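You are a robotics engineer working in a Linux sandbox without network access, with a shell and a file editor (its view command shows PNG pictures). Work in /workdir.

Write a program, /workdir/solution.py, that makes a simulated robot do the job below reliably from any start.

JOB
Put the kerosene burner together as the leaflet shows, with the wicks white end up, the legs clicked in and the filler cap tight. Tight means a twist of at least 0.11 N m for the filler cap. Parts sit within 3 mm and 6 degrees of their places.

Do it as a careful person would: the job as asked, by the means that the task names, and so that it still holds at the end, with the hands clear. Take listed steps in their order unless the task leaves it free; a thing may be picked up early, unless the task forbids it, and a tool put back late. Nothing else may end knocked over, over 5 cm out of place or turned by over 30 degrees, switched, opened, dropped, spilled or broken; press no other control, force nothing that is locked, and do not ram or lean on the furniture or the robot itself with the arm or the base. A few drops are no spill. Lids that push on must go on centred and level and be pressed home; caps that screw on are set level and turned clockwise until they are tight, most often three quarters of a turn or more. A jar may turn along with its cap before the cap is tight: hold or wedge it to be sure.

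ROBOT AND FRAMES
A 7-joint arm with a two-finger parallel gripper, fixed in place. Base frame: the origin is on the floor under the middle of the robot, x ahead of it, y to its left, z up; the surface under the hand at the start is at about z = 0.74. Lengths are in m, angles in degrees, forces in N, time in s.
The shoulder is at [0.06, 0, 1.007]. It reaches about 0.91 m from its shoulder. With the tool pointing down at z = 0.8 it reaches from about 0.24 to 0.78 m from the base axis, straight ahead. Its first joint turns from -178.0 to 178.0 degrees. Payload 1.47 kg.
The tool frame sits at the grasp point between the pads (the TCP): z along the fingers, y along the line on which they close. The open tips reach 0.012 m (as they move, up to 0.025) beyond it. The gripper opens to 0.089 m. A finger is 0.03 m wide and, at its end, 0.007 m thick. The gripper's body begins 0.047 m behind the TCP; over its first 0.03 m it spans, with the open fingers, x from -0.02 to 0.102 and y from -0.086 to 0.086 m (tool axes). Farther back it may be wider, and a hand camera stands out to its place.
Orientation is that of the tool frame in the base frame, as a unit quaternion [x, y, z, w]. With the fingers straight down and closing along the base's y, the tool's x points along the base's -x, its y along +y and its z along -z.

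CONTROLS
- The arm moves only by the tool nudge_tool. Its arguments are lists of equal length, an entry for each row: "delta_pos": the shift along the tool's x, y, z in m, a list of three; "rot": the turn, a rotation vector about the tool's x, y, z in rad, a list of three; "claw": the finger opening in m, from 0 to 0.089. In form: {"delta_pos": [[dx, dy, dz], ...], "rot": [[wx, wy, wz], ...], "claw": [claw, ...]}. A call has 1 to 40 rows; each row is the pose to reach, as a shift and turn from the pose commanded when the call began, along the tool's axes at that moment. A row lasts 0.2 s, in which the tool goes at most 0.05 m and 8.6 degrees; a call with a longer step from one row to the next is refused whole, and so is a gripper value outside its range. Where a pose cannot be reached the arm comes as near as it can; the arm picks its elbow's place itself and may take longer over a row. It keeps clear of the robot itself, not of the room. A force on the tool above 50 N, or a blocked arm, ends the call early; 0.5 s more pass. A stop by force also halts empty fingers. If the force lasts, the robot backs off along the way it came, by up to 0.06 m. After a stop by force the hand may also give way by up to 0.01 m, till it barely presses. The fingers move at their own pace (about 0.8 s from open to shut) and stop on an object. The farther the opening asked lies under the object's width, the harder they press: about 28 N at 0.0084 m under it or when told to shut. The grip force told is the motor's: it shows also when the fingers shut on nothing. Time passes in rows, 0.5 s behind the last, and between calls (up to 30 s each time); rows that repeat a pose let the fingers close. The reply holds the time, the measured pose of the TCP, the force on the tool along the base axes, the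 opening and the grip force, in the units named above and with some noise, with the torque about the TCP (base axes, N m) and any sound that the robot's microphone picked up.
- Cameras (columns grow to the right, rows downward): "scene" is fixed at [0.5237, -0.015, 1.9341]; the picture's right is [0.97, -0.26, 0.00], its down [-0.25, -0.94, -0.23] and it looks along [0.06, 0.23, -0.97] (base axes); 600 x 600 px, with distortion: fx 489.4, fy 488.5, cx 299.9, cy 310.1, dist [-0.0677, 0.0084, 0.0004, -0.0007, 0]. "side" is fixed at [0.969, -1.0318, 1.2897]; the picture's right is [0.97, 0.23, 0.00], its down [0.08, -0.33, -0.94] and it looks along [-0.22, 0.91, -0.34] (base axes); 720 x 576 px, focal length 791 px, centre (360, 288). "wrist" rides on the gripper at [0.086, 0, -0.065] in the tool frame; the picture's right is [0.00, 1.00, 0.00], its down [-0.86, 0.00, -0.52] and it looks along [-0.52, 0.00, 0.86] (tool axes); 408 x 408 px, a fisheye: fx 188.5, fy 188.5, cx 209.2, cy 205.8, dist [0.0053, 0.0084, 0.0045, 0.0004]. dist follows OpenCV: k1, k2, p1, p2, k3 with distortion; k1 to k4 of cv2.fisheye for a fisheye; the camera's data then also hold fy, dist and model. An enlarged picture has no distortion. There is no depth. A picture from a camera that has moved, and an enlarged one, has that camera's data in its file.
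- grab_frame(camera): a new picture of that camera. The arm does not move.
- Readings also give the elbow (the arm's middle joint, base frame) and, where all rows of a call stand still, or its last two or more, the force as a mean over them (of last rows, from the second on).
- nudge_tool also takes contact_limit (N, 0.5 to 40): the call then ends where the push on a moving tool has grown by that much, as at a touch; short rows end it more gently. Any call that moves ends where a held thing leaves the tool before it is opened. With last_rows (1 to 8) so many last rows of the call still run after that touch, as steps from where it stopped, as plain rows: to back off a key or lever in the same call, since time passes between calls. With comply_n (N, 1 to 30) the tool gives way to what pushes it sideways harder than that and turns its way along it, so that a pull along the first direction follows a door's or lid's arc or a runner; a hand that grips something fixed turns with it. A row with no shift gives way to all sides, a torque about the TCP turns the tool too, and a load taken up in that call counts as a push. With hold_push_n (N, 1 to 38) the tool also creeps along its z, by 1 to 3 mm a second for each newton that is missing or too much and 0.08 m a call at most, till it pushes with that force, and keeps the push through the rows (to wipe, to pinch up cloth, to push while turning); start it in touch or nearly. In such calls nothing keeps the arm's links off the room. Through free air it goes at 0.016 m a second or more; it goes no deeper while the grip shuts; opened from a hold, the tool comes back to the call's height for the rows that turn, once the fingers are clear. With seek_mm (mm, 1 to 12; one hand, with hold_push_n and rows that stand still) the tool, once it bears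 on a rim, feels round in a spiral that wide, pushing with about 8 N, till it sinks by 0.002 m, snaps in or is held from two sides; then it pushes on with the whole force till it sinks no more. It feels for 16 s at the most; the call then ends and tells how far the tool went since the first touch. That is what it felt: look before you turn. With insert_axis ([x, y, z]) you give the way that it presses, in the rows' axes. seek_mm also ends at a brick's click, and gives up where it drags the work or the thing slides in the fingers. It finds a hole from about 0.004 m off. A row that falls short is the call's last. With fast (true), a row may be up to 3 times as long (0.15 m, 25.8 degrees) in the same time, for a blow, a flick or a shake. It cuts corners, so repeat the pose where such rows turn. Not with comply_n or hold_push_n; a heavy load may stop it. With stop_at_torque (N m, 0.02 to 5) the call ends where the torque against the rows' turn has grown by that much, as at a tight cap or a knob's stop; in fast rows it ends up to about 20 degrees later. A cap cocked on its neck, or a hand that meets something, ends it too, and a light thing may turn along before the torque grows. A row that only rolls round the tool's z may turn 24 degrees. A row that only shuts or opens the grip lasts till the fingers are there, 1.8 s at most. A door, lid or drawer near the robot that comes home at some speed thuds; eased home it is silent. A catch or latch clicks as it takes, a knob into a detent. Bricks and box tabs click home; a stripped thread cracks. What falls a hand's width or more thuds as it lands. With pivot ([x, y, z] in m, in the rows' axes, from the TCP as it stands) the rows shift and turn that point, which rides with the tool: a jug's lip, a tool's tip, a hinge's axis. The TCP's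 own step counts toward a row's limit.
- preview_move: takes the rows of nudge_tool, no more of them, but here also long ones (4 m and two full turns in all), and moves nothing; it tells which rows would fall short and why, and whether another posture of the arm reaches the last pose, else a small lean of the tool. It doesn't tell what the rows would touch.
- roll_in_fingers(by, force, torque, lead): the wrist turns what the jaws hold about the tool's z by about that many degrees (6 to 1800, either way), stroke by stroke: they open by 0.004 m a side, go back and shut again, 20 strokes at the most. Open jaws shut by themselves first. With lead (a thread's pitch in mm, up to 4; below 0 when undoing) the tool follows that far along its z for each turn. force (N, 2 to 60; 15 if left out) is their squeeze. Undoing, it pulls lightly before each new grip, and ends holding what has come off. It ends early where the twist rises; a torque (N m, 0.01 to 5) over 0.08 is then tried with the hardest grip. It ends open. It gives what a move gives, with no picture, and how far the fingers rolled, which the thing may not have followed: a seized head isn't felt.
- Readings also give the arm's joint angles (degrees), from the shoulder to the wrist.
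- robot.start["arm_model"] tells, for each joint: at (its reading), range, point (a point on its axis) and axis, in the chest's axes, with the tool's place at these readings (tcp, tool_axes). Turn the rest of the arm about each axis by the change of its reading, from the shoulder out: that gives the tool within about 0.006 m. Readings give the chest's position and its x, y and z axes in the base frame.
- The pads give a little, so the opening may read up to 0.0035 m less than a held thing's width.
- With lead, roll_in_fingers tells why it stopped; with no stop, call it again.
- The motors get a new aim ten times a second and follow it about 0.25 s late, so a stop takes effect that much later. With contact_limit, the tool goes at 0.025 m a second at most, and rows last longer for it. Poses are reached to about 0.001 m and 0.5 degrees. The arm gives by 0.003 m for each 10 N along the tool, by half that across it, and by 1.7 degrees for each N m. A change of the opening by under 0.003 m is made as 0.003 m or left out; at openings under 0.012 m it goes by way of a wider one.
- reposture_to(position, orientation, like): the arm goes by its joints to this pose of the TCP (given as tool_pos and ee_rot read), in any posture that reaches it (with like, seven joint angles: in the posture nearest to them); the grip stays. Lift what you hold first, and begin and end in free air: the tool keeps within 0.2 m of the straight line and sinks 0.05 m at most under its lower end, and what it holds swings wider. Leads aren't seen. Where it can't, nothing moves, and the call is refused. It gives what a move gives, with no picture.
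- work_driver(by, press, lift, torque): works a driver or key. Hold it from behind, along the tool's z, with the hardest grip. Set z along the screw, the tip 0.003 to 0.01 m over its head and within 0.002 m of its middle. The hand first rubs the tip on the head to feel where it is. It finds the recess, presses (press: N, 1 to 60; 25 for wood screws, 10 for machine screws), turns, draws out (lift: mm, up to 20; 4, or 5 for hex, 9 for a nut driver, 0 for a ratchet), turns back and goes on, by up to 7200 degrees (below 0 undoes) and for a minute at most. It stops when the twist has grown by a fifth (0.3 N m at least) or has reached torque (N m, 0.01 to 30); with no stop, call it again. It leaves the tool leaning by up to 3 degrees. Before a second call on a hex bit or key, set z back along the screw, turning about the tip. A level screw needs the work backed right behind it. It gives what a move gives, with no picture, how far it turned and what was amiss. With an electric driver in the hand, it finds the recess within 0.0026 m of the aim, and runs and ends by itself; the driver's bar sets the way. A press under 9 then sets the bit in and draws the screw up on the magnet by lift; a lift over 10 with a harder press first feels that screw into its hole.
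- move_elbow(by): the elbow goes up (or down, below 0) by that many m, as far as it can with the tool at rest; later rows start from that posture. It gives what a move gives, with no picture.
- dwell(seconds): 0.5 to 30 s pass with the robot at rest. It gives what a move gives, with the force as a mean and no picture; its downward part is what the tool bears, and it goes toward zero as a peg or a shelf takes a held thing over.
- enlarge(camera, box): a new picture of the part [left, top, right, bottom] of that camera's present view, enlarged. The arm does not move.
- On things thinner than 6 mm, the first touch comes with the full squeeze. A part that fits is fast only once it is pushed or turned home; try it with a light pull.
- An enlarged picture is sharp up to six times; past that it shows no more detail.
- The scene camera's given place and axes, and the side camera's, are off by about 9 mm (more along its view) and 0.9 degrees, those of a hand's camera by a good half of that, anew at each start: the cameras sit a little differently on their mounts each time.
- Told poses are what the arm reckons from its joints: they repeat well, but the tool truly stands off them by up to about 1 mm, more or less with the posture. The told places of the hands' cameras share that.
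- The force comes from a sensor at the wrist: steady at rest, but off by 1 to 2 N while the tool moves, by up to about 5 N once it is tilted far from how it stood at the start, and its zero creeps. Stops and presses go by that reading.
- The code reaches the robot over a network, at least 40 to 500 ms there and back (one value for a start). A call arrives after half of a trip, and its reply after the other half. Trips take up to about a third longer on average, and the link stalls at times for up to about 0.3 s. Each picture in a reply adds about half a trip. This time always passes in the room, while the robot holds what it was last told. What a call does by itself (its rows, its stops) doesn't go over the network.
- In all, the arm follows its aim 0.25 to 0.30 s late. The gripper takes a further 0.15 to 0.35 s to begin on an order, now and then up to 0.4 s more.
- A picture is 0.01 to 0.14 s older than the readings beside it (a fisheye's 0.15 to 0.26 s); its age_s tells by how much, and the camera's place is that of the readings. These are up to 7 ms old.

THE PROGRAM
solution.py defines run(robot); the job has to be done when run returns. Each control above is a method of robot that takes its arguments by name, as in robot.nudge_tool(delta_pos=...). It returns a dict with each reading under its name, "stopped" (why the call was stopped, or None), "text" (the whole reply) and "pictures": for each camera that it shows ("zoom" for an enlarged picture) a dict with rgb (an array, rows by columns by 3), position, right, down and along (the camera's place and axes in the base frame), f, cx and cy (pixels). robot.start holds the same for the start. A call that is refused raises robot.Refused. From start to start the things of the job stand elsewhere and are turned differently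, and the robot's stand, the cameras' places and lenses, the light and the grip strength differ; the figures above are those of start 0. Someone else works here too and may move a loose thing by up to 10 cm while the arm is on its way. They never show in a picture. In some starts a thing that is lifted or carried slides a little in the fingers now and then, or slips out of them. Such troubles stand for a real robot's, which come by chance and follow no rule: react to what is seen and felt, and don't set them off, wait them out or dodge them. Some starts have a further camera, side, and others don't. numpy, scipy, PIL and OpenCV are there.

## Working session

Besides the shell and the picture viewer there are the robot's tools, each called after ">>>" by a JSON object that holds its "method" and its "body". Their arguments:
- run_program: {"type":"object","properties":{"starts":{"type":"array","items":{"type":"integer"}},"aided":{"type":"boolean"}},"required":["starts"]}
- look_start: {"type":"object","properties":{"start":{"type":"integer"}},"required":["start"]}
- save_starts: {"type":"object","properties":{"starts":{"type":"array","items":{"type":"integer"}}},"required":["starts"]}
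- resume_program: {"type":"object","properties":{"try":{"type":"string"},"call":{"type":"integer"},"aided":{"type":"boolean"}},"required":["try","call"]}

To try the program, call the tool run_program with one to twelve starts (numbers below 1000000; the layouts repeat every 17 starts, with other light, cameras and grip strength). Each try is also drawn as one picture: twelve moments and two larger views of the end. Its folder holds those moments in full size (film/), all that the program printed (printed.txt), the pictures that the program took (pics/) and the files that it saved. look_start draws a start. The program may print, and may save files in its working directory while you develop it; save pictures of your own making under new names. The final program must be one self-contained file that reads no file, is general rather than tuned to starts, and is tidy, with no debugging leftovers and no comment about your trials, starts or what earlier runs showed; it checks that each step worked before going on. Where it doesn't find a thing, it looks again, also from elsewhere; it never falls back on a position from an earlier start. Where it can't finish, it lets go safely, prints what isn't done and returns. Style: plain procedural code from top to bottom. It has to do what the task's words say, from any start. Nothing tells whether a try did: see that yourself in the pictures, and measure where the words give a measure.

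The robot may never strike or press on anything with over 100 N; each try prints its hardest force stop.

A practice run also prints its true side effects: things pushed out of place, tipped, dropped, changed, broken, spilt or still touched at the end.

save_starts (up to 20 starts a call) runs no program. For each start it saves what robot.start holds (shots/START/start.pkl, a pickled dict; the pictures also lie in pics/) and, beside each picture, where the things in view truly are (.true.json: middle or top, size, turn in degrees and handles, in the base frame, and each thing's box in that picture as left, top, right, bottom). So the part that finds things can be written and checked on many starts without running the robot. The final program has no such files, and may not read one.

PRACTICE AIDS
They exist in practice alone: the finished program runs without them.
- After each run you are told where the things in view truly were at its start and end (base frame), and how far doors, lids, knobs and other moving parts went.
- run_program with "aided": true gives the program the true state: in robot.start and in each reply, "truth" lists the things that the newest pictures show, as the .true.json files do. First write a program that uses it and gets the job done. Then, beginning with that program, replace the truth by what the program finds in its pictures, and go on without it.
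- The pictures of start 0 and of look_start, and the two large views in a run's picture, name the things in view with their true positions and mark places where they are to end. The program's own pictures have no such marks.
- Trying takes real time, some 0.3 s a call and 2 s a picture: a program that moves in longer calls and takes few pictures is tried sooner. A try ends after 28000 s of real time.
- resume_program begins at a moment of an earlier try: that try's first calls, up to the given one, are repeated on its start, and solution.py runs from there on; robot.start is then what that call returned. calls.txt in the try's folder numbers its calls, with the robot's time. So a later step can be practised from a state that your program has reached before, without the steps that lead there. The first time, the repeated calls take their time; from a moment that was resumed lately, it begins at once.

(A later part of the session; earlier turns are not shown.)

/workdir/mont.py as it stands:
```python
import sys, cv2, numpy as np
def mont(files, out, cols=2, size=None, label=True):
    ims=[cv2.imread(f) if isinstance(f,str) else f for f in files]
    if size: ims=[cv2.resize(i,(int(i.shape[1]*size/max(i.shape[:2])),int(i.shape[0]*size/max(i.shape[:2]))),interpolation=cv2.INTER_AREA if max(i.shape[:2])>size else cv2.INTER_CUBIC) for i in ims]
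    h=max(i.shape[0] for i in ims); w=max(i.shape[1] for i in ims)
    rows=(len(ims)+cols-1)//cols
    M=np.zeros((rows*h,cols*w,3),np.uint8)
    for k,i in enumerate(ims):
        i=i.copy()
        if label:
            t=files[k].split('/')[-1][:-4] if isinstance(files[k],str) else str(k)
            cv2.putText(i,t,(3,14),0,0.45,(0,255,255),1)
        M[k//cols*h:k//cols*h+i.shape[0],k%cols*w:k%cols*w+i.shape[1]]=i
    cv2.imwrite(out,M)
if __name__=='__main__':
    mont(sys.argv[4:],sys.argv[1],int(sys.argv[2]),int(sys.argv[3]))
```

>>> {"method": "run_program", "body": {"starts": [7], "aided": true}}

```text
start 7: the program ran to its end; ended at 143 s after 107 calls; force stops 0; side effects: none; picture: runs/004_start7/film.png
truly, at the start (base frame, m): kerosene tank middle [0.415, 0.405, 0.788], turned 130.0 degrees; wick tube middle [0.201, 0.58, 0.771], turned -65.0 degrees; wick tube middle [0.219, 0.542, 0.771], turned -65.0 degrees; wick tube middle [0.236, 0.504, 0.771], turned -65.0 degrees; wick tube middle [0.239, 0.598, 0.771], turned -65.0 degrees; wick tube middle [0.257, 0.56, 0.771], turned -65.0 degrees; wick tube middle [0.274, 0.522, 0.771], turned -65.0 degrees; inner flame tube middle [0.033, 0.518, 0.775], turned -25.0 degrees; outer flame tube middle [0.345, 0.64, 0.778], turned -33.0 degrees; burner jacket middle [0.087, 0.666, 0.788], turned 8.0 degrees; flame spreader middle [0.645, 0.037, 0.752], turned 64.0 degrees; pot ring middle [0.713, 0.237, 0.756], turned -41.0 degrees; burner leg middle [0.485, 0.192, 0.813], turned -47.0 degrees; burner leg middle [0.519, 0.156, 0.813], turned -47.0 degrees; burner leg middle [0.553, 0.119, 0.813], turned -47.0 degrees; filler cap middle [0.563, -0.009, 0.748], turned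 32.0 degrees
truly, at the end (base frame, m): kerosene tank middle [0.415, 0.405, 0.788], turned 130.0 degrees; wick tube middle [0.201, 0.58, 0.771], turned -65.0 degrees; wick tube middle [0.219, 0.542, 0.771], turned -65.0 degrees; wick tube middle [0.236, 0.504, 0.771], turned -65.0 degrees; wick tube middle [0.239, 0.598, 0.771], turned -65.0 degrees; wick tube middle [0.257, 0.56, 0.771], turned -65.0 degrees; wick tube middle [0.274, 0.522, 0.771], turned -65.0 degrees; inner flame tube middle [0.033, 0.518, 0.775], turned -25.0 degrees; outer flame tube middle [0.345, 0.64, 0.778], turned -33.0 degrees; burner jacket middle [0.087, 0.666, 0.788], turned 8.0 degrees; flame spreader middle [0.645, 0.037, 0.752], turned 64.0 degrees; pot ring middle [0.713, 0.237, 0.756], turned -41.0 degrees; burner leg middle [0.485, 0.192, 0.813], turned -47.0 degrees; burner leg middle [0.519, 0.156, 0.813], turned -47.0 degrees; burner leg middle [0.553, 0.119, 0.813], turned -47.0 degrees; filler cap middle [0.563, -0.009, 0.748], turned 32.0 degrees
top=None
pot ring it found no way there; nothing moved
pot ring t70.2 p[0.6907, 0.2747, 0.9039] q[0.5, 0.866, 0.0, 0.001] F[0.1, 0.1, 0.4] T[-0.01, 0.01, 0.0] gap0.0888 gf0.0 j[23.2, 51.0, 0.8, 51.7, -0.7, 77.3, -96.2] stop=None
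pot ring t78.3 p[0.7285, 0.1466, 0.8794] q[0.754, -0.633, -0.134, -0.11] F[-0.4, 0.3, 0.1] T[-0.04, -0.06, -0.03] gap0.0888 gf0.0 j[-1.2, 52.1, 13.6, 56.9, 9.7, 73.2, 84.5] stop=None
burner leg t84.0 p[0.6208, 0.1898, 0.9572] q[0.971, 0.16, -0.173, 0.028] F[0.2, 0.4, -0.2] T[-0.06, 0.03, 0.01] gap0.0888 gf0.2 j[20.4, 51.0, -4.3, 41.3, 2.9, 108.0, -1.1] stop=None
burner leg t89.5 p[0.5422, 0.163, 0.994] q[0.983, 0.163, 0.086, -0.013] F[0.2, 0.0, 0.4] T[-0.01, 0.03, -0.01] gap0.0888 gf0.1 j[22.9, -0.7, -4.1, 116.1, -0.2, 54.6, 0.1] stop=None
burner leg t94.5 p[0.4809, 0.2684, 0.9479] q[0.569, 0.793, -0.126, 0.176] F[0.3, 0.2, 0.2] T[-0.01, 0.05, -0.02] gap0.0888 gf0.1 j[48.3, 13.8, -6.3, 104.0, -22.2, 73.8, -58.3] stop=None
wick tube t100.0 p[0.2211, 0.5482, 0.8687] q[0.801, 0.598, 0.001, 0.001] F[0.0, 0.1, -0.1] T[-0.02, 0.0, -0.01] gap0.0888 gf0.0 j[72.1, 24.9, 1.8, 100.4, -1.1, 54.6, 0.9] stop=None
wick tube it found no way there; nothing moved
wick tube t107.4 p[0.1702, 0.5564, 0.8527] q[0.138, 0.956, -0.036, 0.256] F[0.1, 0.1, 0.0] T[-0.02, 0.01, 0.0] gap0.0888 gf0.0 j[90.2, 31.6, -1.2, 95.1, -31.2, 65.5, -58.2] stop=None
inner flame tube t113.4 p[0.0324, 0.535, 0.8858] q[0.688, 0.726, -0.002, -0.002] F[-0.1, -0.1, 0.1] T[0.01, -0.01, -0.01] gap0.0888 gf0.0 j[93.1, 17.2, -0.2, 108.8, 0.5, 54.0, -0.5] stop=None
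inner flame tube t119.0 p[0.1106, 0.5212, 0.8798] q[0.975, 0.027, -0.22, 0.007] F[0.1, 0.0, 0.2] T[0.01, -0.01, -0.01] gap0.0888 gf0.0 j[71.1, 21.3, 4.5, 105.2, 25.1, 64.1, 59.1] stop=None
outer flame tube t124.8 p[0.3439, 0.6383, 0.8876] q[0.837, 0.54, 0.075, -0.047] F[-0.3, 0.0, 0.3] T[0.0, -0.04, -0.01] gap0.0888 gf0.0 j[64.3, 42.5, 2.7, 71.8, -2.3, 55.7, 1.6] stop=None
outer flame tube t131.0 p[0.3931, 0.607, 0.8926] q[0.948, -0.289, -0.125, -0.039] F[-0.1, 0.2, 0.1] T[-0.03, -0.03, 0.0] gap0.0888 gf0.1 j[61.2, 52.1, -9.8, 53.2, 23.4, 76.4, 83.3] stop=None
burner jacket t136.8 p[0.0868, 0.661, 0.9163] q[0.718, 0.685, 0.093, -0.089] F[0.1, -0.2, 0.2] T[0.02, 0.0, 0.0] gap0.0888 gf0.0 j[69.2, 31.3, 23.1, 89.9, -16.2, 47.0, 10.0] stop=None
burner jacket t142.7 p[0.1614, 0.6196, 0.9296] q[0.952, -0.276, -0.125, -0.034] F[0.2, 0.0, 0.0] T[0.0, 0.03, 0.0] gap0.0888 gf0.1 j[69.1, 29.2, 9.1, 86.0, 11.1, 60.8, 104.1] stop=None
```

```bash
cd /workdir; python3 - <<'E'
import pickle,cv2
from mont import mont
L=pickle.load(open('runs/004_start7/log.pkl','rb'))
ims=[]
for k,l in enumerate(L):
    i=cv2.cvtColor(l['pic']['rgb'],cv2.COLOR_RGB2BGR);cv2.putText(i,str(k),(3,14),0,0.5,(0,255,255),1);ims.append(i)
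print(len(ims))
mont(ims[12:],'v/a.png',5,370,False)
E
```

```text
36
```

View /workdir/v/a.png

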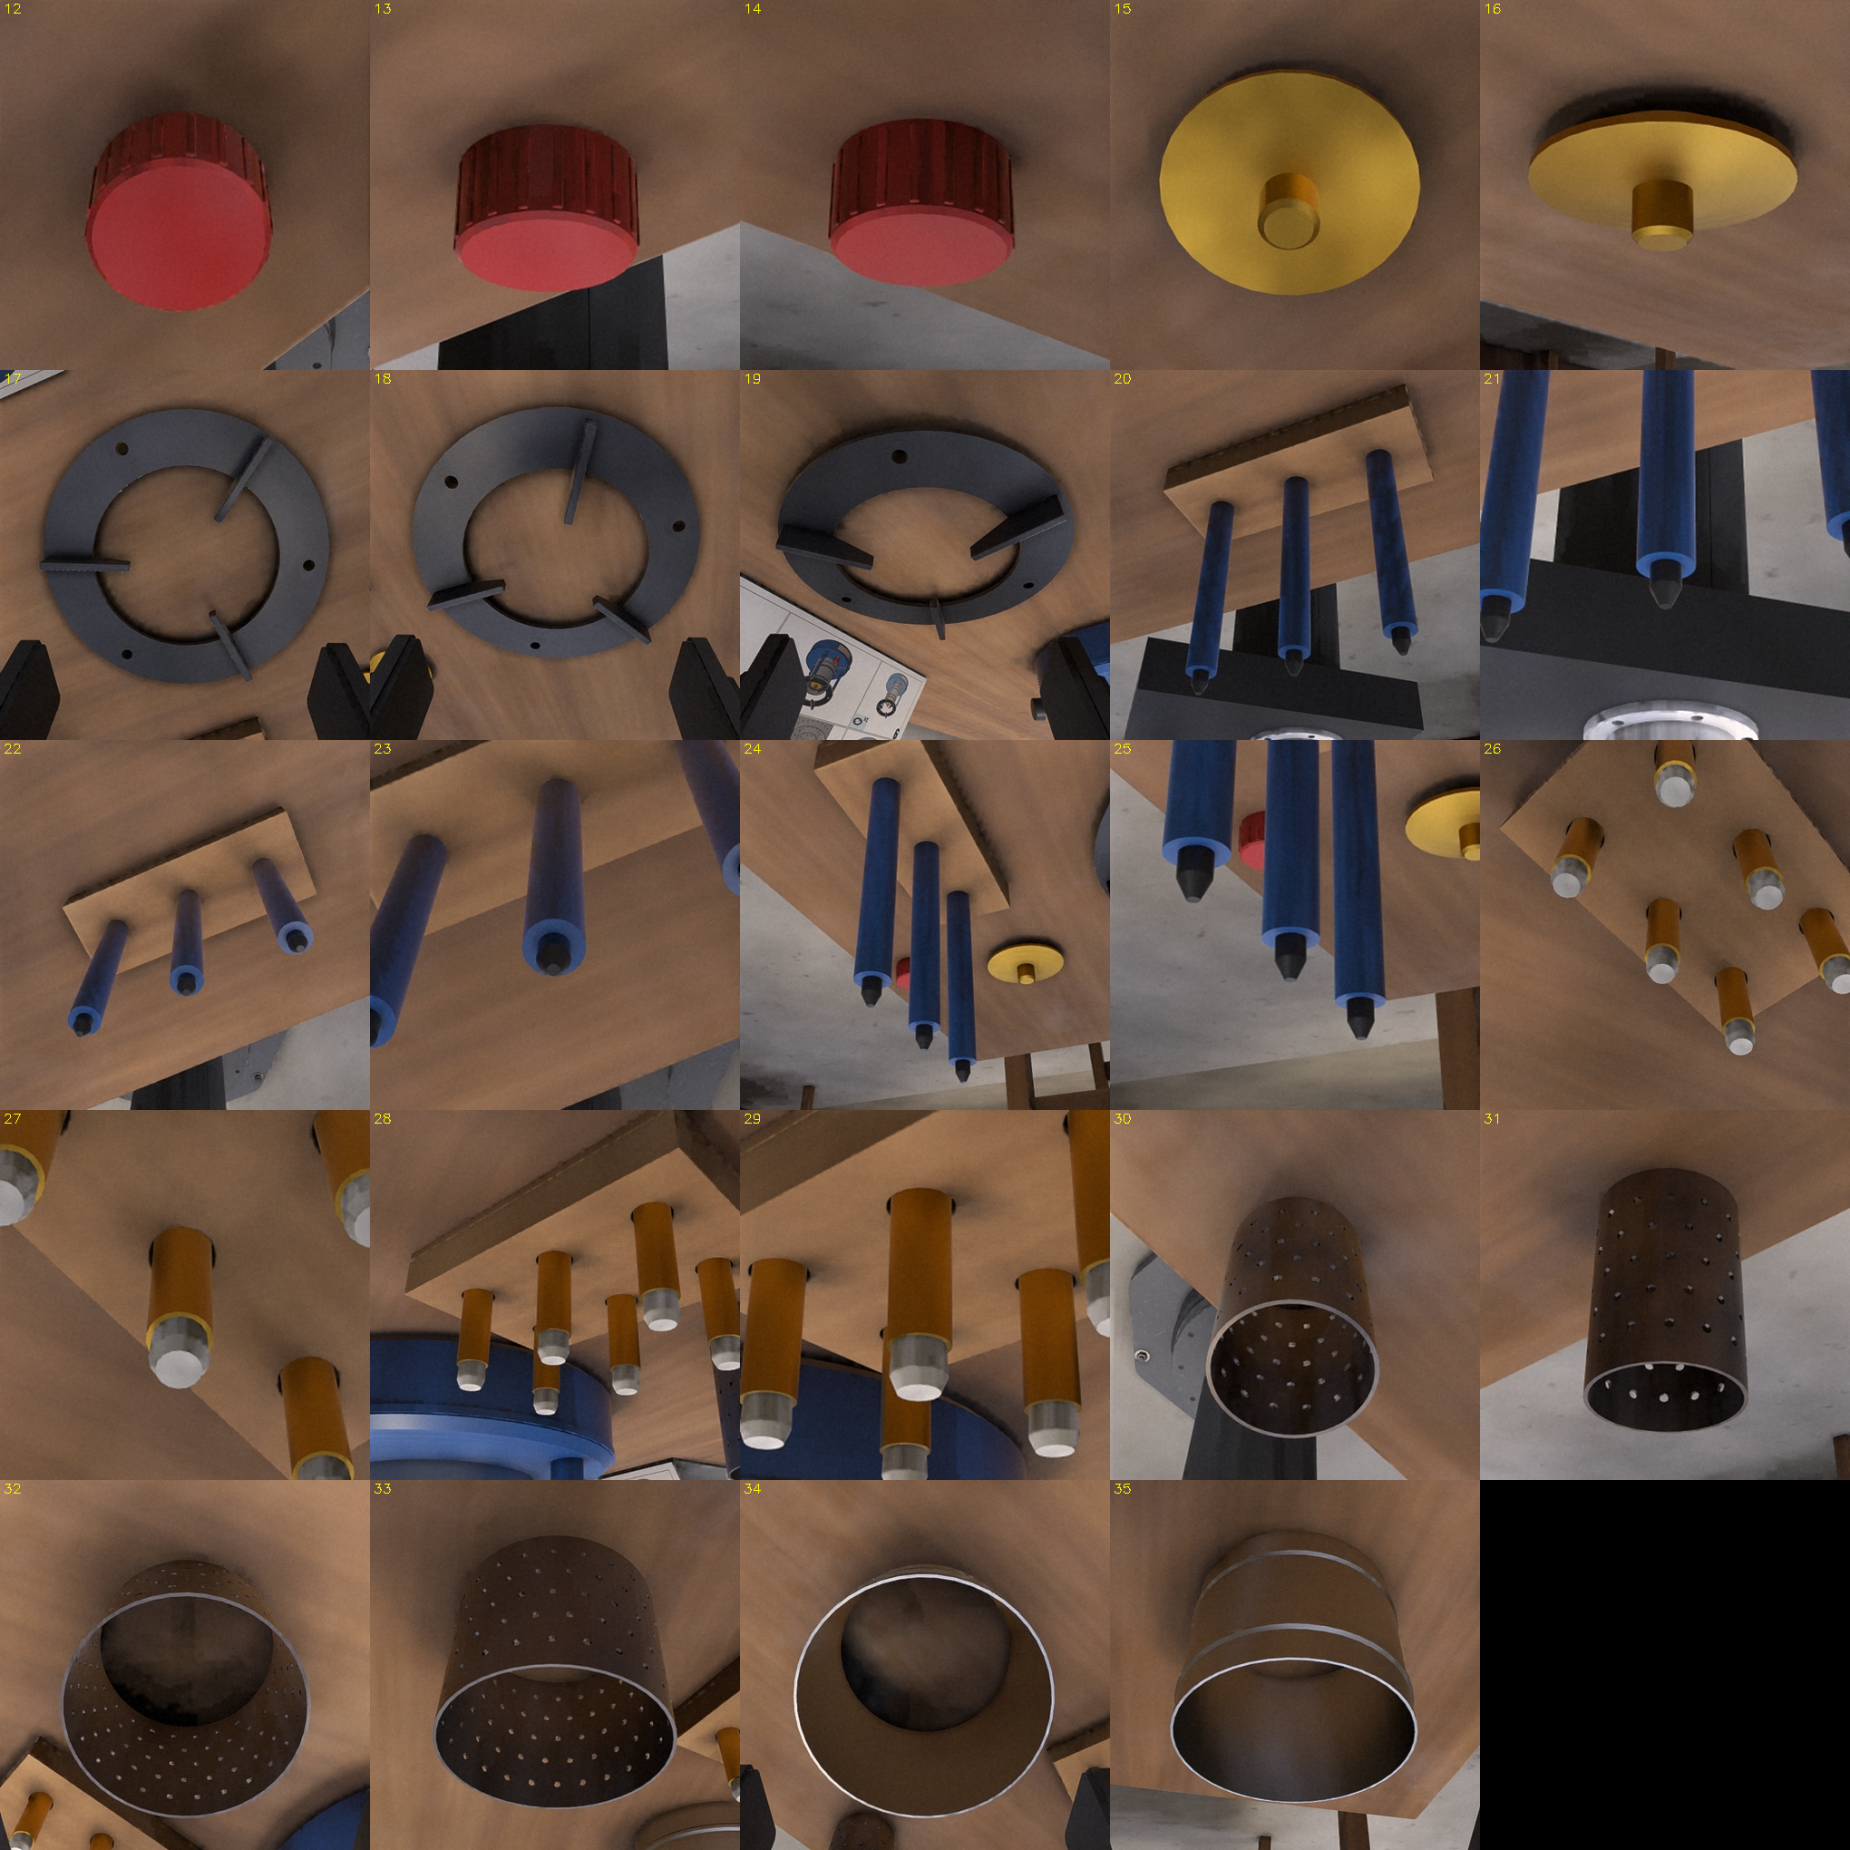

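```bash
cd /workdir; python3 - <<'E'
import pickle,cv2,numpy as np
from mont import mont
L=pickle.load(open('runs/004_start7/log.pkl','rb'))
L8=pickle.load(open('runs/003_start8/log.pkl','rb'))
ims=[cv2.cvtColor(l['pic']['rgb'],cv2.COLOR_RGB2BGR) for l in (L[3],L[11],L[2],L[10])]
mont(ims,'v/a.png',2,816,False)
import json
def tri(obs):
    A=np.zeros((3,3));b=np.zeros(3)
    for l,u in obs:
        c=l['pic'];d=c['along']+c['right']*(u[0]-c['cx'])/c['f']+c['down']*(u[1]-c['cy'])/c['f'];d/=np.linalg.norm(d)
        M=np.eye(3)-np.outer(d,d);A+=M;b+=M@c['position']
    return np.linalg.solve(A,b)
for name,obs in dict(boss=[(9,(184,189)),(1,(184,226)),(11,(186,190)),(17,(186,203))],hole_far=[(9,(177,290)),(1,(179,311)),(11,(180,238)),(17,(183,255))],hole_near=[(9,(192,89)),(1,(191,119)),(11,(191,82)),(17,(192,112))],neck=[(9,(363,380)),(1,(324,368)),(11,(314,272)),(17,(316,274))],sock=[(8,(128,295)),(0,(152,317)),(11,(82,280)),(17,(88,282))],sock2=[(8,(320,202)),(0,(296,254)),(16,(297,203))],sock3=[(8,(143,82)),(0,(138,121)),(16,(108,62))]).items():
    P=tri([(L8[k],u) for k,u in obs]);print(name,(P-[.526,.18,0]).round(4),np.hypot(*(P[:2]-[.526,.18])).round(4),np.degrees(np.arctan2(P[1]-.18,P[0]-.526))+43)
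E
```

```text
boss [0.0023 0.0067 0.8325] 0.0071 114.45589283066506
hole_far [-0.0305 -0.0029  0.8265] 0.0306 -131.54361883761487
hole_near [0.0344 0.0166 0.8258] 0.0382 68.75302647098884
neck [-0.0395 -0.0756  0.814 ] 0.0853 -74.56854524745286
sock [-0.0888  0.0284  0.813 ] 0.0932 205.2675692690028
sock2 [ 0.0287 -0.0817  0.8105] 0.0866 -27.60974543532869
sock3 [0.0666 0.0752 0.811 ] 0.1004 91.46638572797393
```

View /workdir/v/a.png

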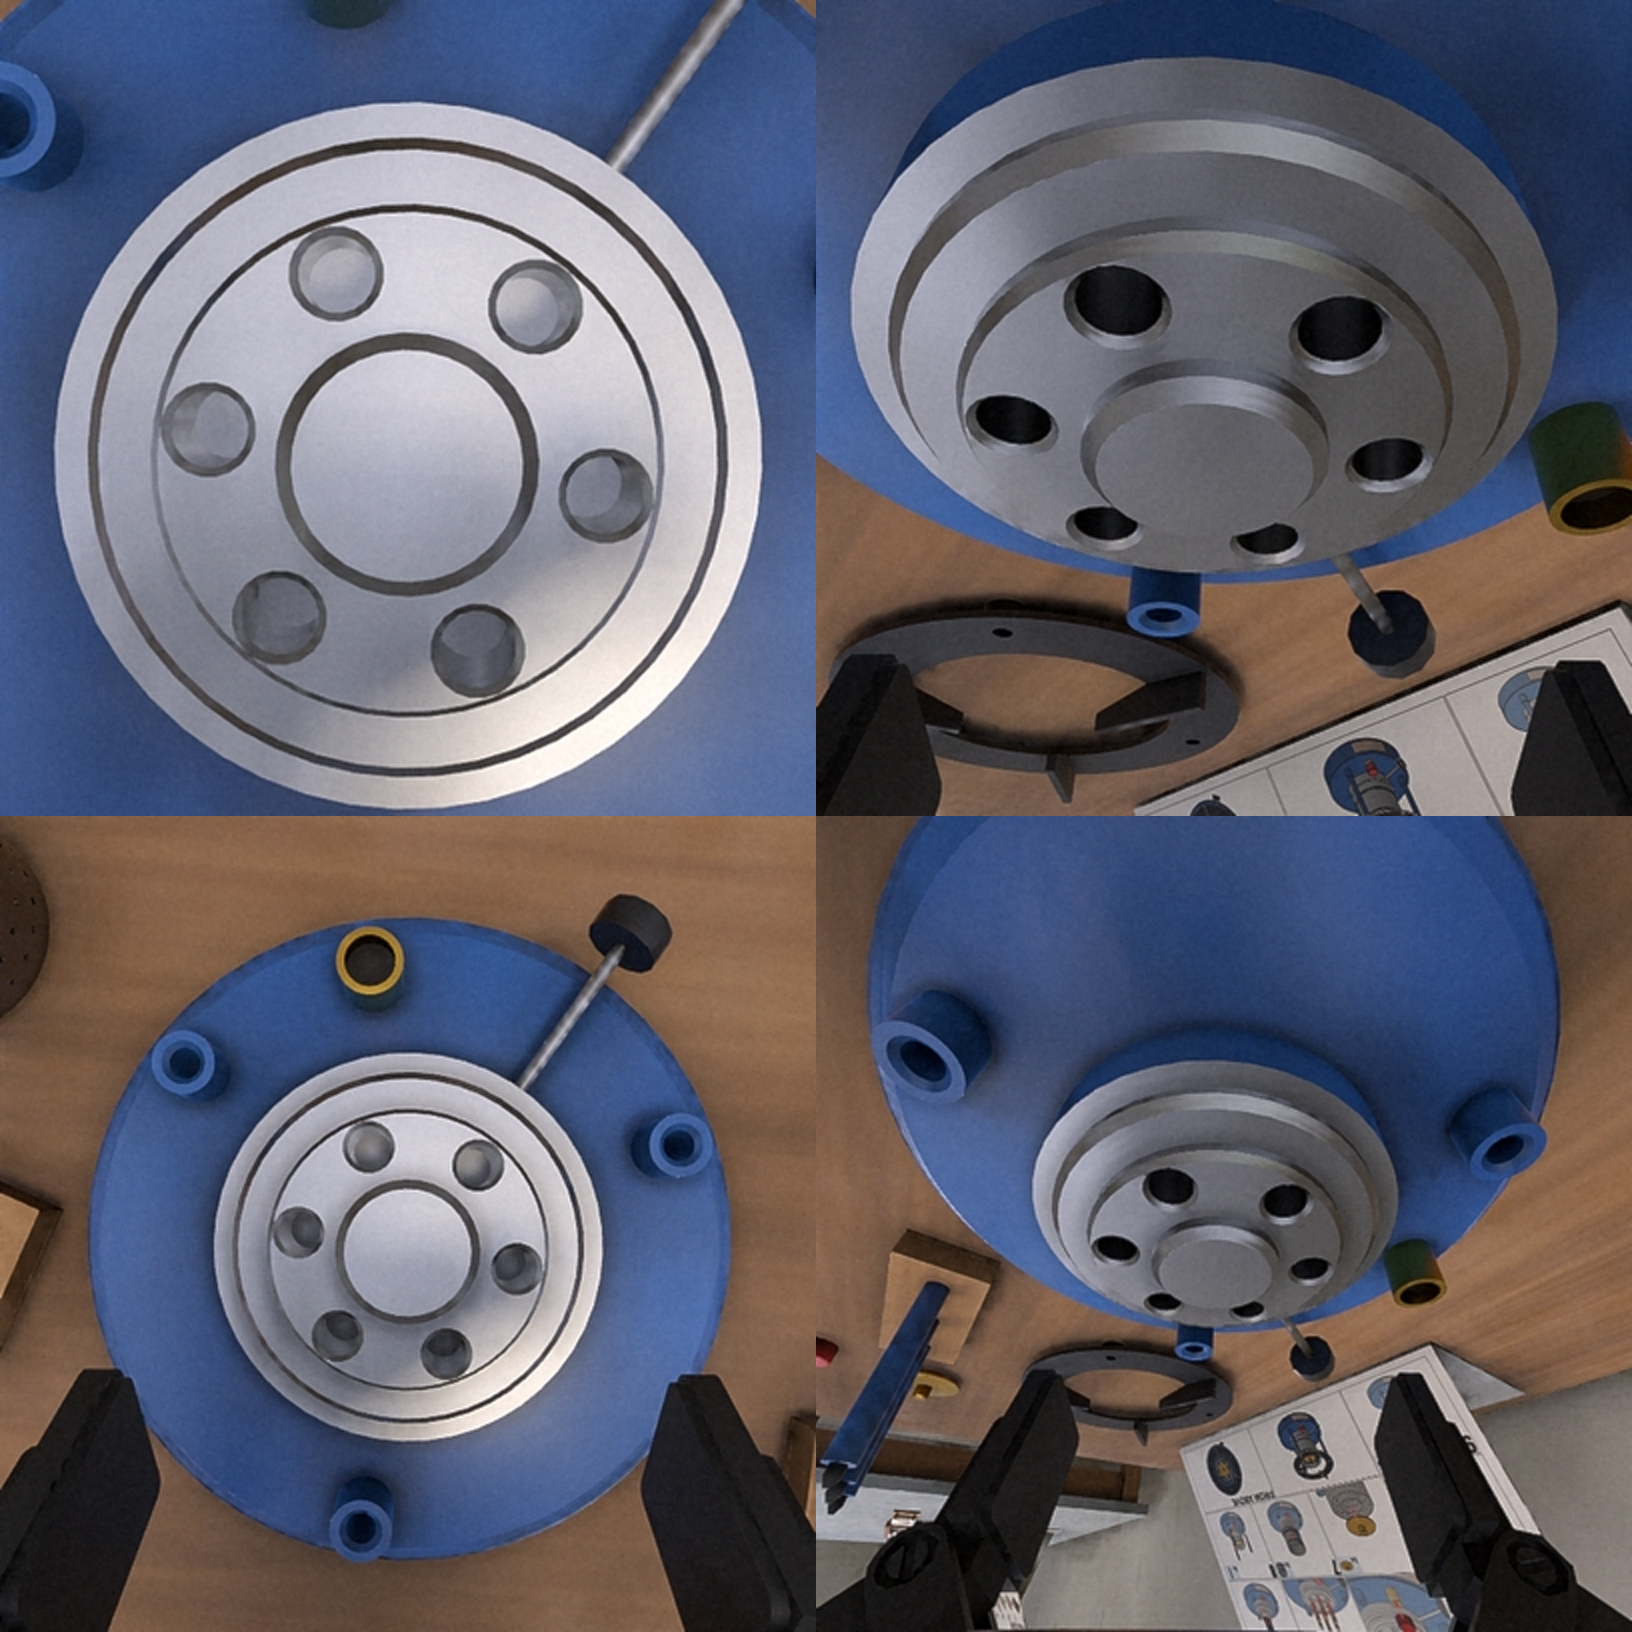

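```bash
cd /workdir; cat > geo.py <<'E'
import pickle,cv2,numpy as np
from scipy.spatial.transform import Rotation as Rot
from scipy.optimize import least_squares
from scipy.ndimage import map_coordinates
from mont import mont
def mk(l):
    c=l['pic'];A=np.array([c['right'],c['down'],c['along']]).T;A=Rot.from_matrix(A).as_matrix()
    return dict(p=np.array(c['position']),A=A,f=c['f'],c=np.array([c['cx'],c['cy']]),rgb=c['rgb'],im=cv2.GaussianBlur(c['rgb'].astype(np.float32),(0,0),.7))
def cam(v,e): return v['p']+v['A']@e[:3], v['A']@Rot.from_rotvec(e[3:6]).as_matrix()
def proj(v,e,P):
    p,A=cam(v,e);X=(P-p)@A
    return X[...,:2]/X[...,2:]*v['f']+v['c']-.5
def circ(c,r,n,a0=0,a1=360):
    a=np.radians(np.linspace(a0,a1,n,endpoint=False));N=np.c_[np.cos(a),np.sin(a),0*a]
    return np.array(c)+r*N,np.c_[-np.sin(a),np.cos(a),0*a],N
def search(v,u,n,w,sig=None):
    s=np.arange(-w-1,w+1.01,.5);t=np.c_[-n[:,1],n[:,0]]
    pr=0
    for k in(-1.5,0,1.5):
        X=u[:,None]+n[:,None]*s[None,:,None]+t[:,None]*k
        pr=pr+cv2.remap(v['im'],X[...,0].astype(np.float32),X[...,1].astype(np.float32),cv2.INTER_CUBIC,borderMode=cv2.BORDER_REPLICATE)/3
    g=np.linalg.norm(pr[:,2:]-pr[:,:-2],axis=2);s=s[1:-1]
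    pk=(g[:,1:-1]>=g[:,2:])&(g[:,1:-1]>g[:,:-2])
    sc=np.minimum(g[:,1:-1],25)*pk*np.exp(-.5*(s[1:-1]/(sig or w*.6))**2)
    k=sc.argmax(1)+1;i=np.arange(len(u))
    a,b,c=g[i,k-1],g[i,k],g[i,k+1]
    d=s[k]+.25*(a-c)/np.minimum(a-2*b+c,-1e-6)
    ok=(sc.max(1)>0)&(b>3.5)&(u.min(1)>4)&(u.max(1)<v['im'].shape[0]-5)
    return d,ok
def fit(model,x,free,views,cal,ws,verbose=True):
    # model(x,view)->P,T ; cal(x,view)->e
    for w in ws:
        obs=[]
        for v in views:
            P,T,vis=model(x,v);e=cal(x,v);u=proj(v,e,P);t=proj(v,e,P+T*1e-4)-u;t/=np.linalg.norm(t,axis=1)[:,None];n=np.c_[t[:,1],-t[:,0]]
            d,ok=search(v,u,n,w);ok&=vis
            obs.append((v,ok,(u+n*d[:,None])[ok],n[ok]))
        x0=np.array([x[k] for k in free])
        def res(z):
            y=dict(x);y.update(zip(free,z))
            return np.concatenate([((proj(v,cal(y,v),model(y,v)[0][ok])-q)*n).sum(1) for v,ok,q,n in obs]+[(z-x0)*30])
        o=least_squares(res,x0,loss='cauchy',f_scale=max(.4,w/5),x_scale=1e-3,max_nfev=8)
        x.update(zip(free,o.x))
        if verbose:print(w,len(o.fun),np.median(abs(o.fun)).round(3))
    return x
def draw(model,x,views,cal,out,cols=2,k=2):
    ims=[]
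    for v in views:
        im=cv2.resize(cv2.cvtColor(v['rgb'],cv2.COLOR_RGB2BGR),None,fx=k,fy=k,interpolation=cv2.INTER_CUBIC)
        P,T,vis=model(x,v)
        for u in (proj(v,cal(x,v),P[vis])+.5)*k-.5:
            if np.abs(u).max()<5000:cv2.circle(im,(int(u[0]*16),int(u[1]*16)),14,(0,255,0),-1,cv2.LINE_AA,4)
        ims.append(im)
    mont(ims,out,cols,None,False)
E
cat > g1.py <<'E'
from geo import *
L7=pickle.load(open('runs/004_start7/log.pkl','rb'));L8=pickle.load(open('runs/003_start8/log.pkl','rb'))
V7=[dict(mk(l),s=7) for l in L7[:12]];V8=[dict(mk(l),s=8) for l in L8[:18]]
def pol(x,s,r,a,z):
    a=np.radians(a)+x[f'a{s}'];return np.array([x[f'x{s}']+r*np.cos(a),x[f'y{s}']+r*np.sin(a),z])
x=dict(x7=.415,y7=.405,a7=np.radians(130),x8=.526,y8=.18,a8=np.radians(-43),zb=.837,rh=.036,zp=.83,rs=.093,zs=.815,rn=.088,an=np.radians(-75),zn=.818)
for s in(7,8):
    for k in range(6):x[f'e{s}{k}']=0.
cal=lambda x,v:np.array([x[f"e{v['s']}{k}"] for k in range(6)])
pts=dict(boss=lambda x,s:pol(x,s,0,0,x['zb']),neck=lambda x,s:pol(x,s,x['rn'],np.degrees(x['an']),x['zn']))
for k in range(6):pts[f'h{k}']=lambda x,s,k=k:pol(x,s,x['rh'],60*k,x['zp'])
for k in range(3):pts[f's{k}']=lambda x,s,k=k:pol(x,s,x['rs'],90+120*k,x['zs'])
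obs=[(V8[k],'boss',u) for k,u in [(9,(184,189)),(1,(184,226)),(11,(186,190)),(17,(186,203)),(3,(200,232)),(5,(201,241)),(7,(184,238)),(13,(203,183)),(15,(190,190))]]
obs+=[(V8[k],'h4',u) for k,u in [(9,(177,290)),(1,(179,311)),(11,(180,238)),(17,(183,255))]]+[(V8[k],'h1',u) for k,u in [(9,(192,89)),(1,(191,119)),(11,(191,82)),(17,(192,112))]]
obs+=[(V8[k],'neck',u) for k,u in [(9,(363,380)),(1,(324,368)),(11,(314,272)),(17,(316,274)),(3,(50,361)),(4,(101,200)),(6,(284,173))]]
obs+=[(V8[k],'s1',u) for k,u in [(8,(128,295)),(0,(152,317)),(11,(82,280)),(17,(88,282))]]+[(V8[k],'s2',u) for k,u in [(8,(320,202)),(0,(296,254)),(16,(297,203))]]+[(V8[k],'s0',u) for k,u in [(8,(143,82)),(0,(138,121)),(16,(108,62))]]
obs+=[(V7[3],'boss',(203.5,232.5)),(V7[11],'boss',(194,237.5)),(V7[2],'boss',(204,218)),(V7[10],'boss',(199.5,230)),(V7[2],'neck',(185,73)),(V7[10],'neck',(301.5,238)),(V7[11],'neck',(390,252)),(V7[2],'s0',(180,356)),(V7[2],'s1',(340,165)),(V7[2],'s2',(91,124)),(V7[10],'s0',(51,122)),(V7[10],'s1',(189,267)),(V7[10],'s2',(344,166))]
for v,n,u in obs:
    if v['s']==7:print(n,proj(v,cal(x,v),pts[n](x,7)).round(),u)
free=[k for k in x if k!='zb']
x0=np.array([x[k] for k in free])
def res(z):
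    y=dict(x);y.update(zip(free,z))
    return np.concatenate([proj(v,cal(y,v),pts[n](y,v['s']))-u for v,n,u in obs]+[(z-x0)*50])
o=least_squares(res,x0,loss='soft_l1',x_scale=1e-3);x.update(zip(free,o.x));print({k:round(float(v),4) for k,v in x.items()},o.fun[:2*len(obs)].round(1))
pickle.dump(x,open('x1.pkl','wb'))
E
python3 g1.py
```

```text
boss [201. 205.] (203.5, 232.5)
boss [210. 226.] (194, 237.5)
boss [202. 203.] (204, 218)
boss [207. 224.] (199.5, 230)
neck [187.  62.] (185, 73)
neck [303. 233.] (301.5, 238)
neck [394. 244.] (390, 252)
s0 [180. 343.] (180, 356)
s1 [338. 149.] (340, 165)
s2 [ 89. 110.] (91, 124)
s0 [ 59. 114.] (51, 122)
s1 [194. 263.] (189, 267)
s2 [355. 158.] (344, 166)
{'x7': 0.4129, 'y7': 0.4006, 'a7': 2.2605, 'x8': 0.5281, 'y8': 0.1818, 'a8': -0.7538, 'zb': 0.837, 'rh': 0.0343, 'zp': 0.8306, 'rs': 0.0971, 'zs': 0.8135, 'rn': 0.0941, 'an': -1.2749, 'zn': 0.818, 'e70': 0.0018, 'e71': -0.0044, 'e72': -0.0081, 'e73': 0.0017, 'e74': -0.0069, 'e75': -0.0007, 'e80': 0.0026, 'e81': 0.0082, 'e82': -0.0062, 'e83': 0.0257, 'e84': 0.0122, 'e85': 0.0057} [  0.1  -0.3   0.5   0.6  -1.  -10.   -0.2   7.   -0.9  -2.6  -1.5   0.1
   0.2   2.    0.4   1.   -0.5   0.1   0.7   0.1   0.5  -2.4   0.3  -0.
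  -0.8  -0.3  -0.6  -0.7   0.3  -1.6   1.    0.   -0.1   0.9   0.8   0.4
  -0.1  -0.5   4.5  -0.7  -1.3   1.4   0.   -0.8   0.3  -0.5  -0.3   0.2
  -1.3   3.   -1.3   0.1  -1.1   0.    0.4  -0.6   0.4   0.2  -0.1  -0.2
   2.6  -0.   -1.1   0.    0.4   1.4   0.6   1.   -0.1   0.7   0.1   0.
  -0.4   0.1  -0.3   0.   -0.3  -0.2  -0.9  -0.4   0.    0.3   0.5   0.9
   0.   -1.1   0.5  -0.9   0.6   0.1  -0.5  -1.1   0.3  -0.1]
```

```bash
cd /workdir; cat > g2.py <<'E'
from geo import *
L7=pickle.load(open('runs/004_start7/log.pkl','rb'));L8=pickle.load(open('runs/003_start8/log.pkl','rb'))
V7=[dict(mk(l),s=7) for l in L7[:12]];V8=[dict(mk(l),s=8) for l in L8[:18]]
def pol(x,s,r,a,z):
    a=np.radians(a)+x[f'a{s}'];return np.array([x[f'x{s}']+r*np.cos(a),x[f'y{s}']+r*np.sin(a),z])
cal=lambda x,v:np.array([x[f"e{v['s']}{k}"] for k in range(6)])
x=pickle.load(open('x1.pkl','rb'))
# back-project a few hand points
v=V7[3];e=cal(x,v)
def bp(v,u,z):
    p,A=cam(v,cal(x,v));d=A@np.r_[(np.array(u)-v['c'])/v['f'],1];return p+d*(z-p[2])/d[2]
for nm,a,b,z in [('boss top',290,526,.837),('boss ch',276,539,.834),('plat',157,657,.8306),('plat ch',151,663,.829),('st2',100,716,.826),('st2ch',88,727,.824),('out',55,762,.82),('hole',163,255,.8306)]:
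    print(nm,np.linalg.norm(bp(v,(a/2,230),z)-bp(v,(b/2,230),z))/2)
def model(x,v):
    s=v['s'];c=lambda z:pol(x,s,0,0,z)
    C=[circ(c(x['zb']),x['rb'],40),circ(c(x['zo']),x['ro'],90),circ(c(x['z2']),x['r2'],70),circ(c(x['zp']),x['rp'],60),circ(pol(x,s,x['rn'],np.degrees(x['an']),x['zn']),x['rn1'],20),circ(pol(x,s,x['rn'],np.degrees(x['an']),x['zn']),x['rn2'],20)]
    C+=[circ(pol(x,s,x['rh'],60*k,x['zp']),x['rh1'],20) for k in range(6)]+[circ(pol(x,s,x['rs'],90+120*k,x['zs']),x['rs1'],20) for k in range(3)]
    P=np.concatenate([c[0] for c in C]);T=np.concatenate([c[1] for c in C])
    return P,T,np.ones(len(P),bool)
x.update(rb=.0205,zo=.82,ro=.068,z2=.826,r2=.056,rp=.045,rn1=.012,rn2=.0095,rh1=.008,rs1=.011)
if __name__=='__main__':
    draw(model,x,[V7[3],V7[11],V7[1],V8[11]],cal,'v/a.png')
E
python3 g2.py
```

```text
boss top 0.019443410628456642
boss ch 0.021993004712835162
plat 0.042512357930340125
plat ch 0.043870140677330985
st2 0.053542142930032136
st2ch 0.05606802270851966
out 0.06319909024829135
hole 0.007835745247759793
```

View /workdir/v/a.png

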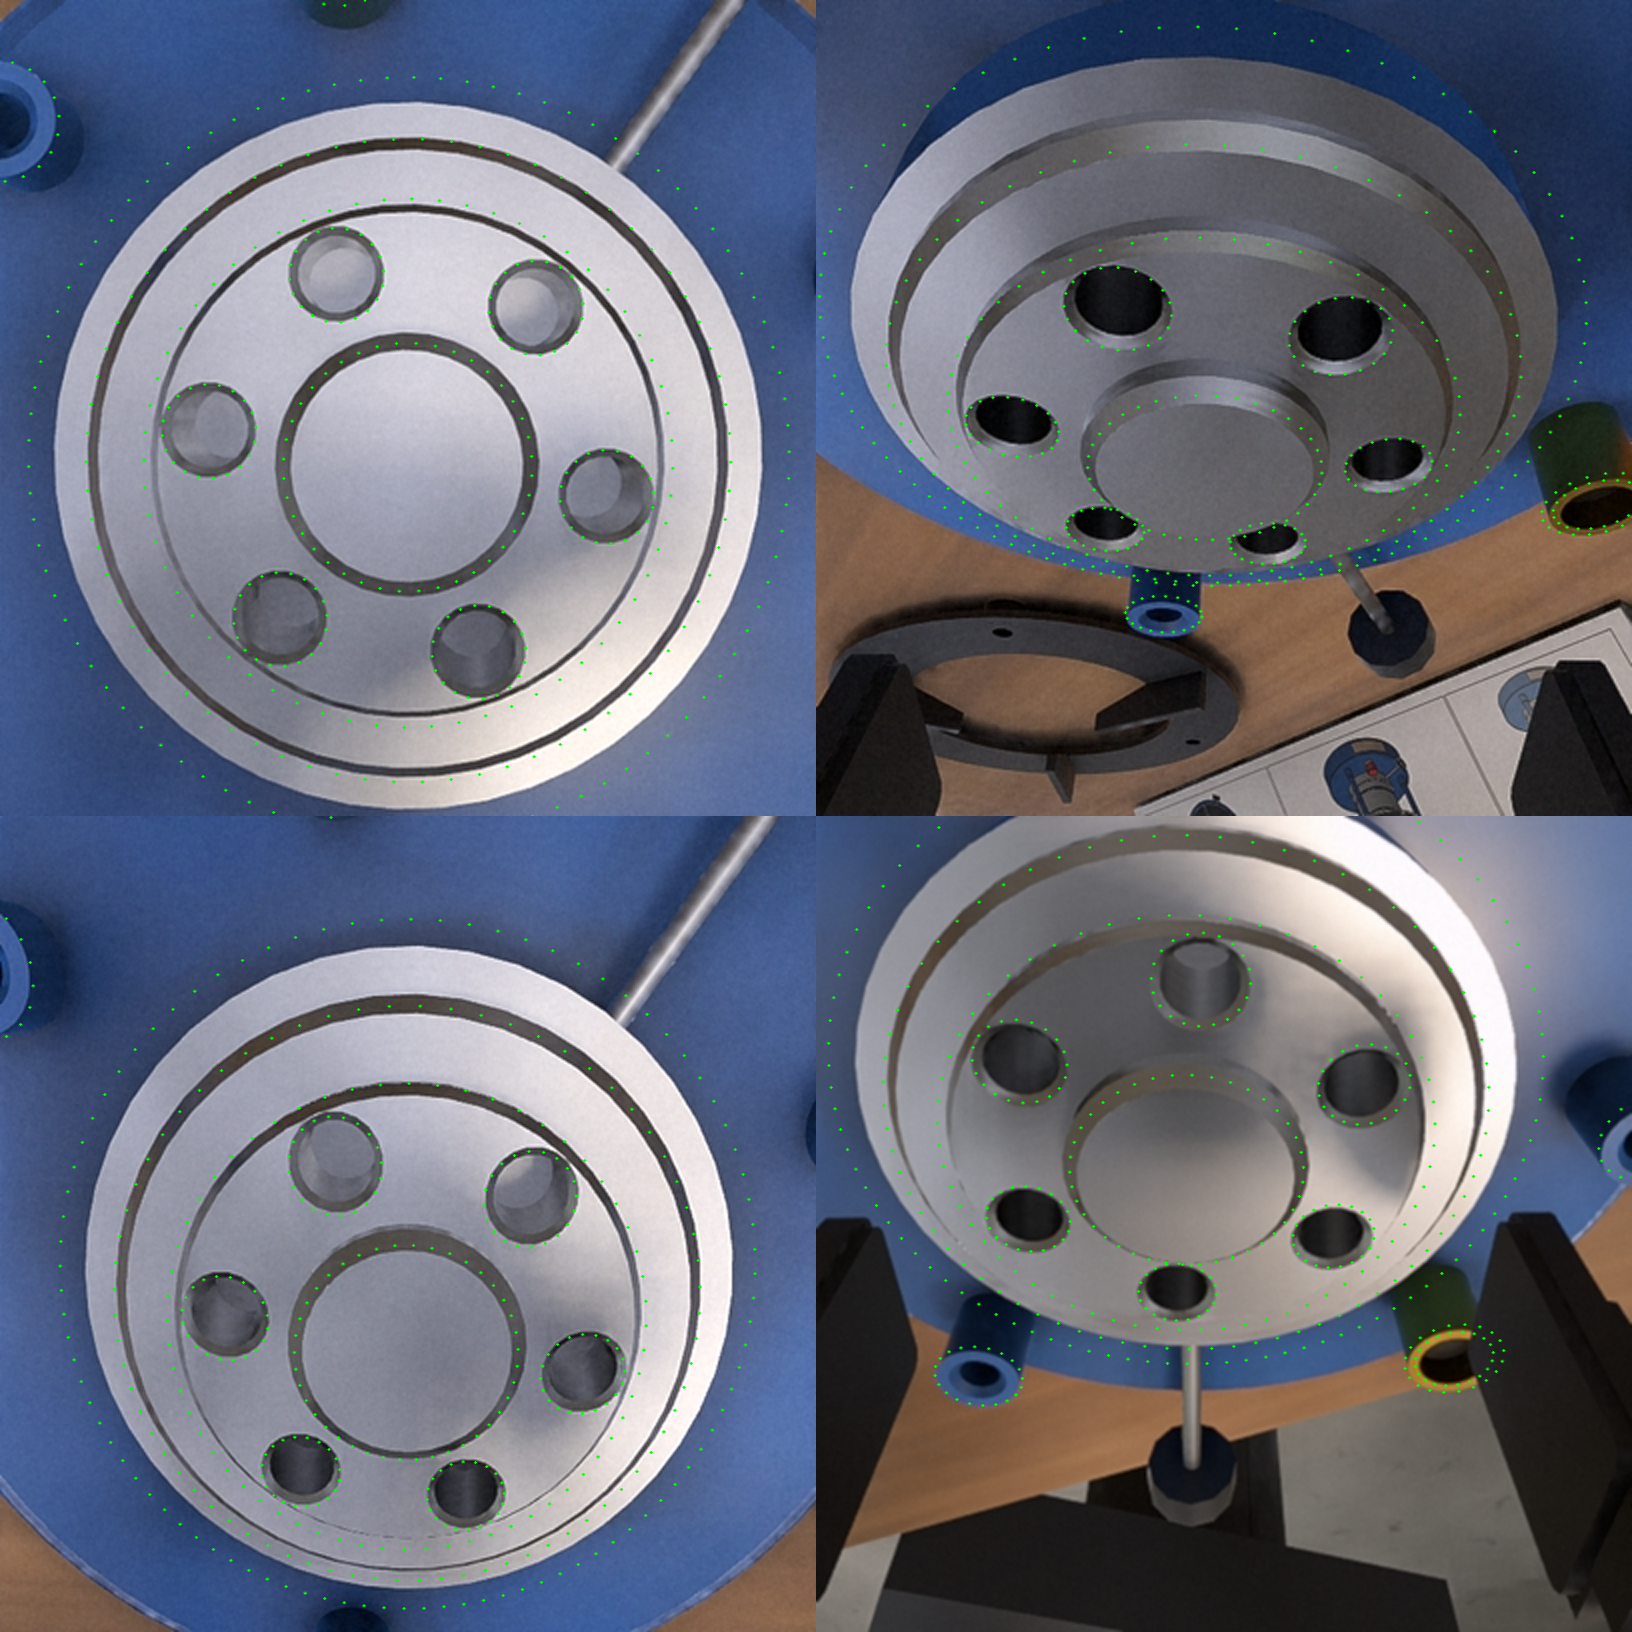

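```bash
cd /workdir; cat > g3.py <<'E'
from geo import *
import io,contextlib
with contextlib.redirect_stdout(io.StringIO()):
    from g2 import *
x.update(rb=.0194,zo=.82,ro=.0632,z2=.826,r2=.0535,rp=.0425,rh1=.0078,rs1=.0108)
V=V7+V8
free=[k for k in x if k!='zb']
x=fit(model,x,free,V,cal,[4,3,2,2])
print({k:round(float(v),4) for k,v in x.items()})
# per-view residual pose
for i,v in enumerate(V):
    v['i']=i
    y=dict(x,d0=0.,d1=0.,d2=0.)
    def cal2(y,v):
        e=cal(y,v).copy();e[:3]+=v['A'].T@[y['d0'],y['d1'],y['d2']];return e
    y=fit(model,y,['d0','d1','d2'],[v],cal2,[3,2,1.5],False)
    print(i,np.round([y['d0']*1e3,y['d1']*1e3,y['d2']*1e3],2),end=' | ')
pickle.dump(x,open('x2.pkl','wb'))
draw(model,x,[V7[3],V7[11],V7[10],V8[11]],cal,'v/a.png')
E
time python3 g3.py
```

```text
4 13276 0.325
3 13287 0.222
2 13169 0.208
2 13168 0.207
{'x7': 0.4133, 'y7': 0.4008, 'a7': 2.2632, 'x8': 0.5284, 'y8': 0.182, 'a8': -0.756, 'zb': 0.837, 'rh': 0.0344, 'zp': 0.8301, 'rs': 0.0968, 'zs': 0.8151, 'rn': 0.0948, 'an': -1.2742, 'zn': 0.8181, 'e70': 0.0019, 'e71': -0.0046, 'e72': -0.008, 'e73': 0.0013, 'e74': -0.0064, 'e75': -0.0057, 'e80': 0.0026, 'e81': 0.0052, 'e82': -0.0065, 'e83': 0.014, 'e84': 0.0123, 'e85': 0.0052, 'rb': 0.0191, 'zo': 0.8181, 'ro': 0.0639, 'z2': 0.824, 'r2': 0.0544, 'rp': 0.0427, 'rn1': 0.0111, 'rn2': 0.0111, 'rh1': 0.008, 'rs1': 0.0105}
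0 [-0.13 -0.05 -0.11] | 1 [-0.13 -0.08 -0.04] | 2 [0.18 0.12 0.48] | 3 [0.08 0.11 0.4 ] | 4 [0.12 0.03 0.21] | 5 [ 0.07 -0.08  0.22] | 6 [ 0.06 -0.07 -0.13] | 7 [ 0.04 -0.08 -0.08] | 8 [-0.06  0.06  0.14] | 9 [-0.04  0.07  0.01] | 10 [-0.07 -0.11 -0.03] | 11 [-0.02  0.04  0.  ] | 12 [ 0.13 -0.02 -0.12] | 13 [ 0.22 -0.05 -0.01] | 14 [-0.07  0.06  0.13] | 15 [-0.08  0.1   0.03] | 16 [ 0.02 -0.   -0.22] | 17 [ 0.01  0.06 -0.22] | 18 [ 0.04  0.06 -0.12] | 19 [-0.02  0.1  -0.  ] | 20 [-0.04 -0.02 -0.21] | 21 [-0.11 -0.15 -0.11] | 22 [0.03 0.14 0.14] | 23 [-0.   -0.11  0.35] | 24 [-0.17 -0.13 -0.58] | 25 [ 0.04 -0.08 -0.14] | 26 [ 0.33 -0.26 -0.41] | 27 [ 0.25  0.02 -0.06] | 28 [-0.25  0.4   0.13] | 29 [-0.1  -0.07 -0.21] | 
real	0m21.773s
user	0m25.157s
sys	0m0.237s
```

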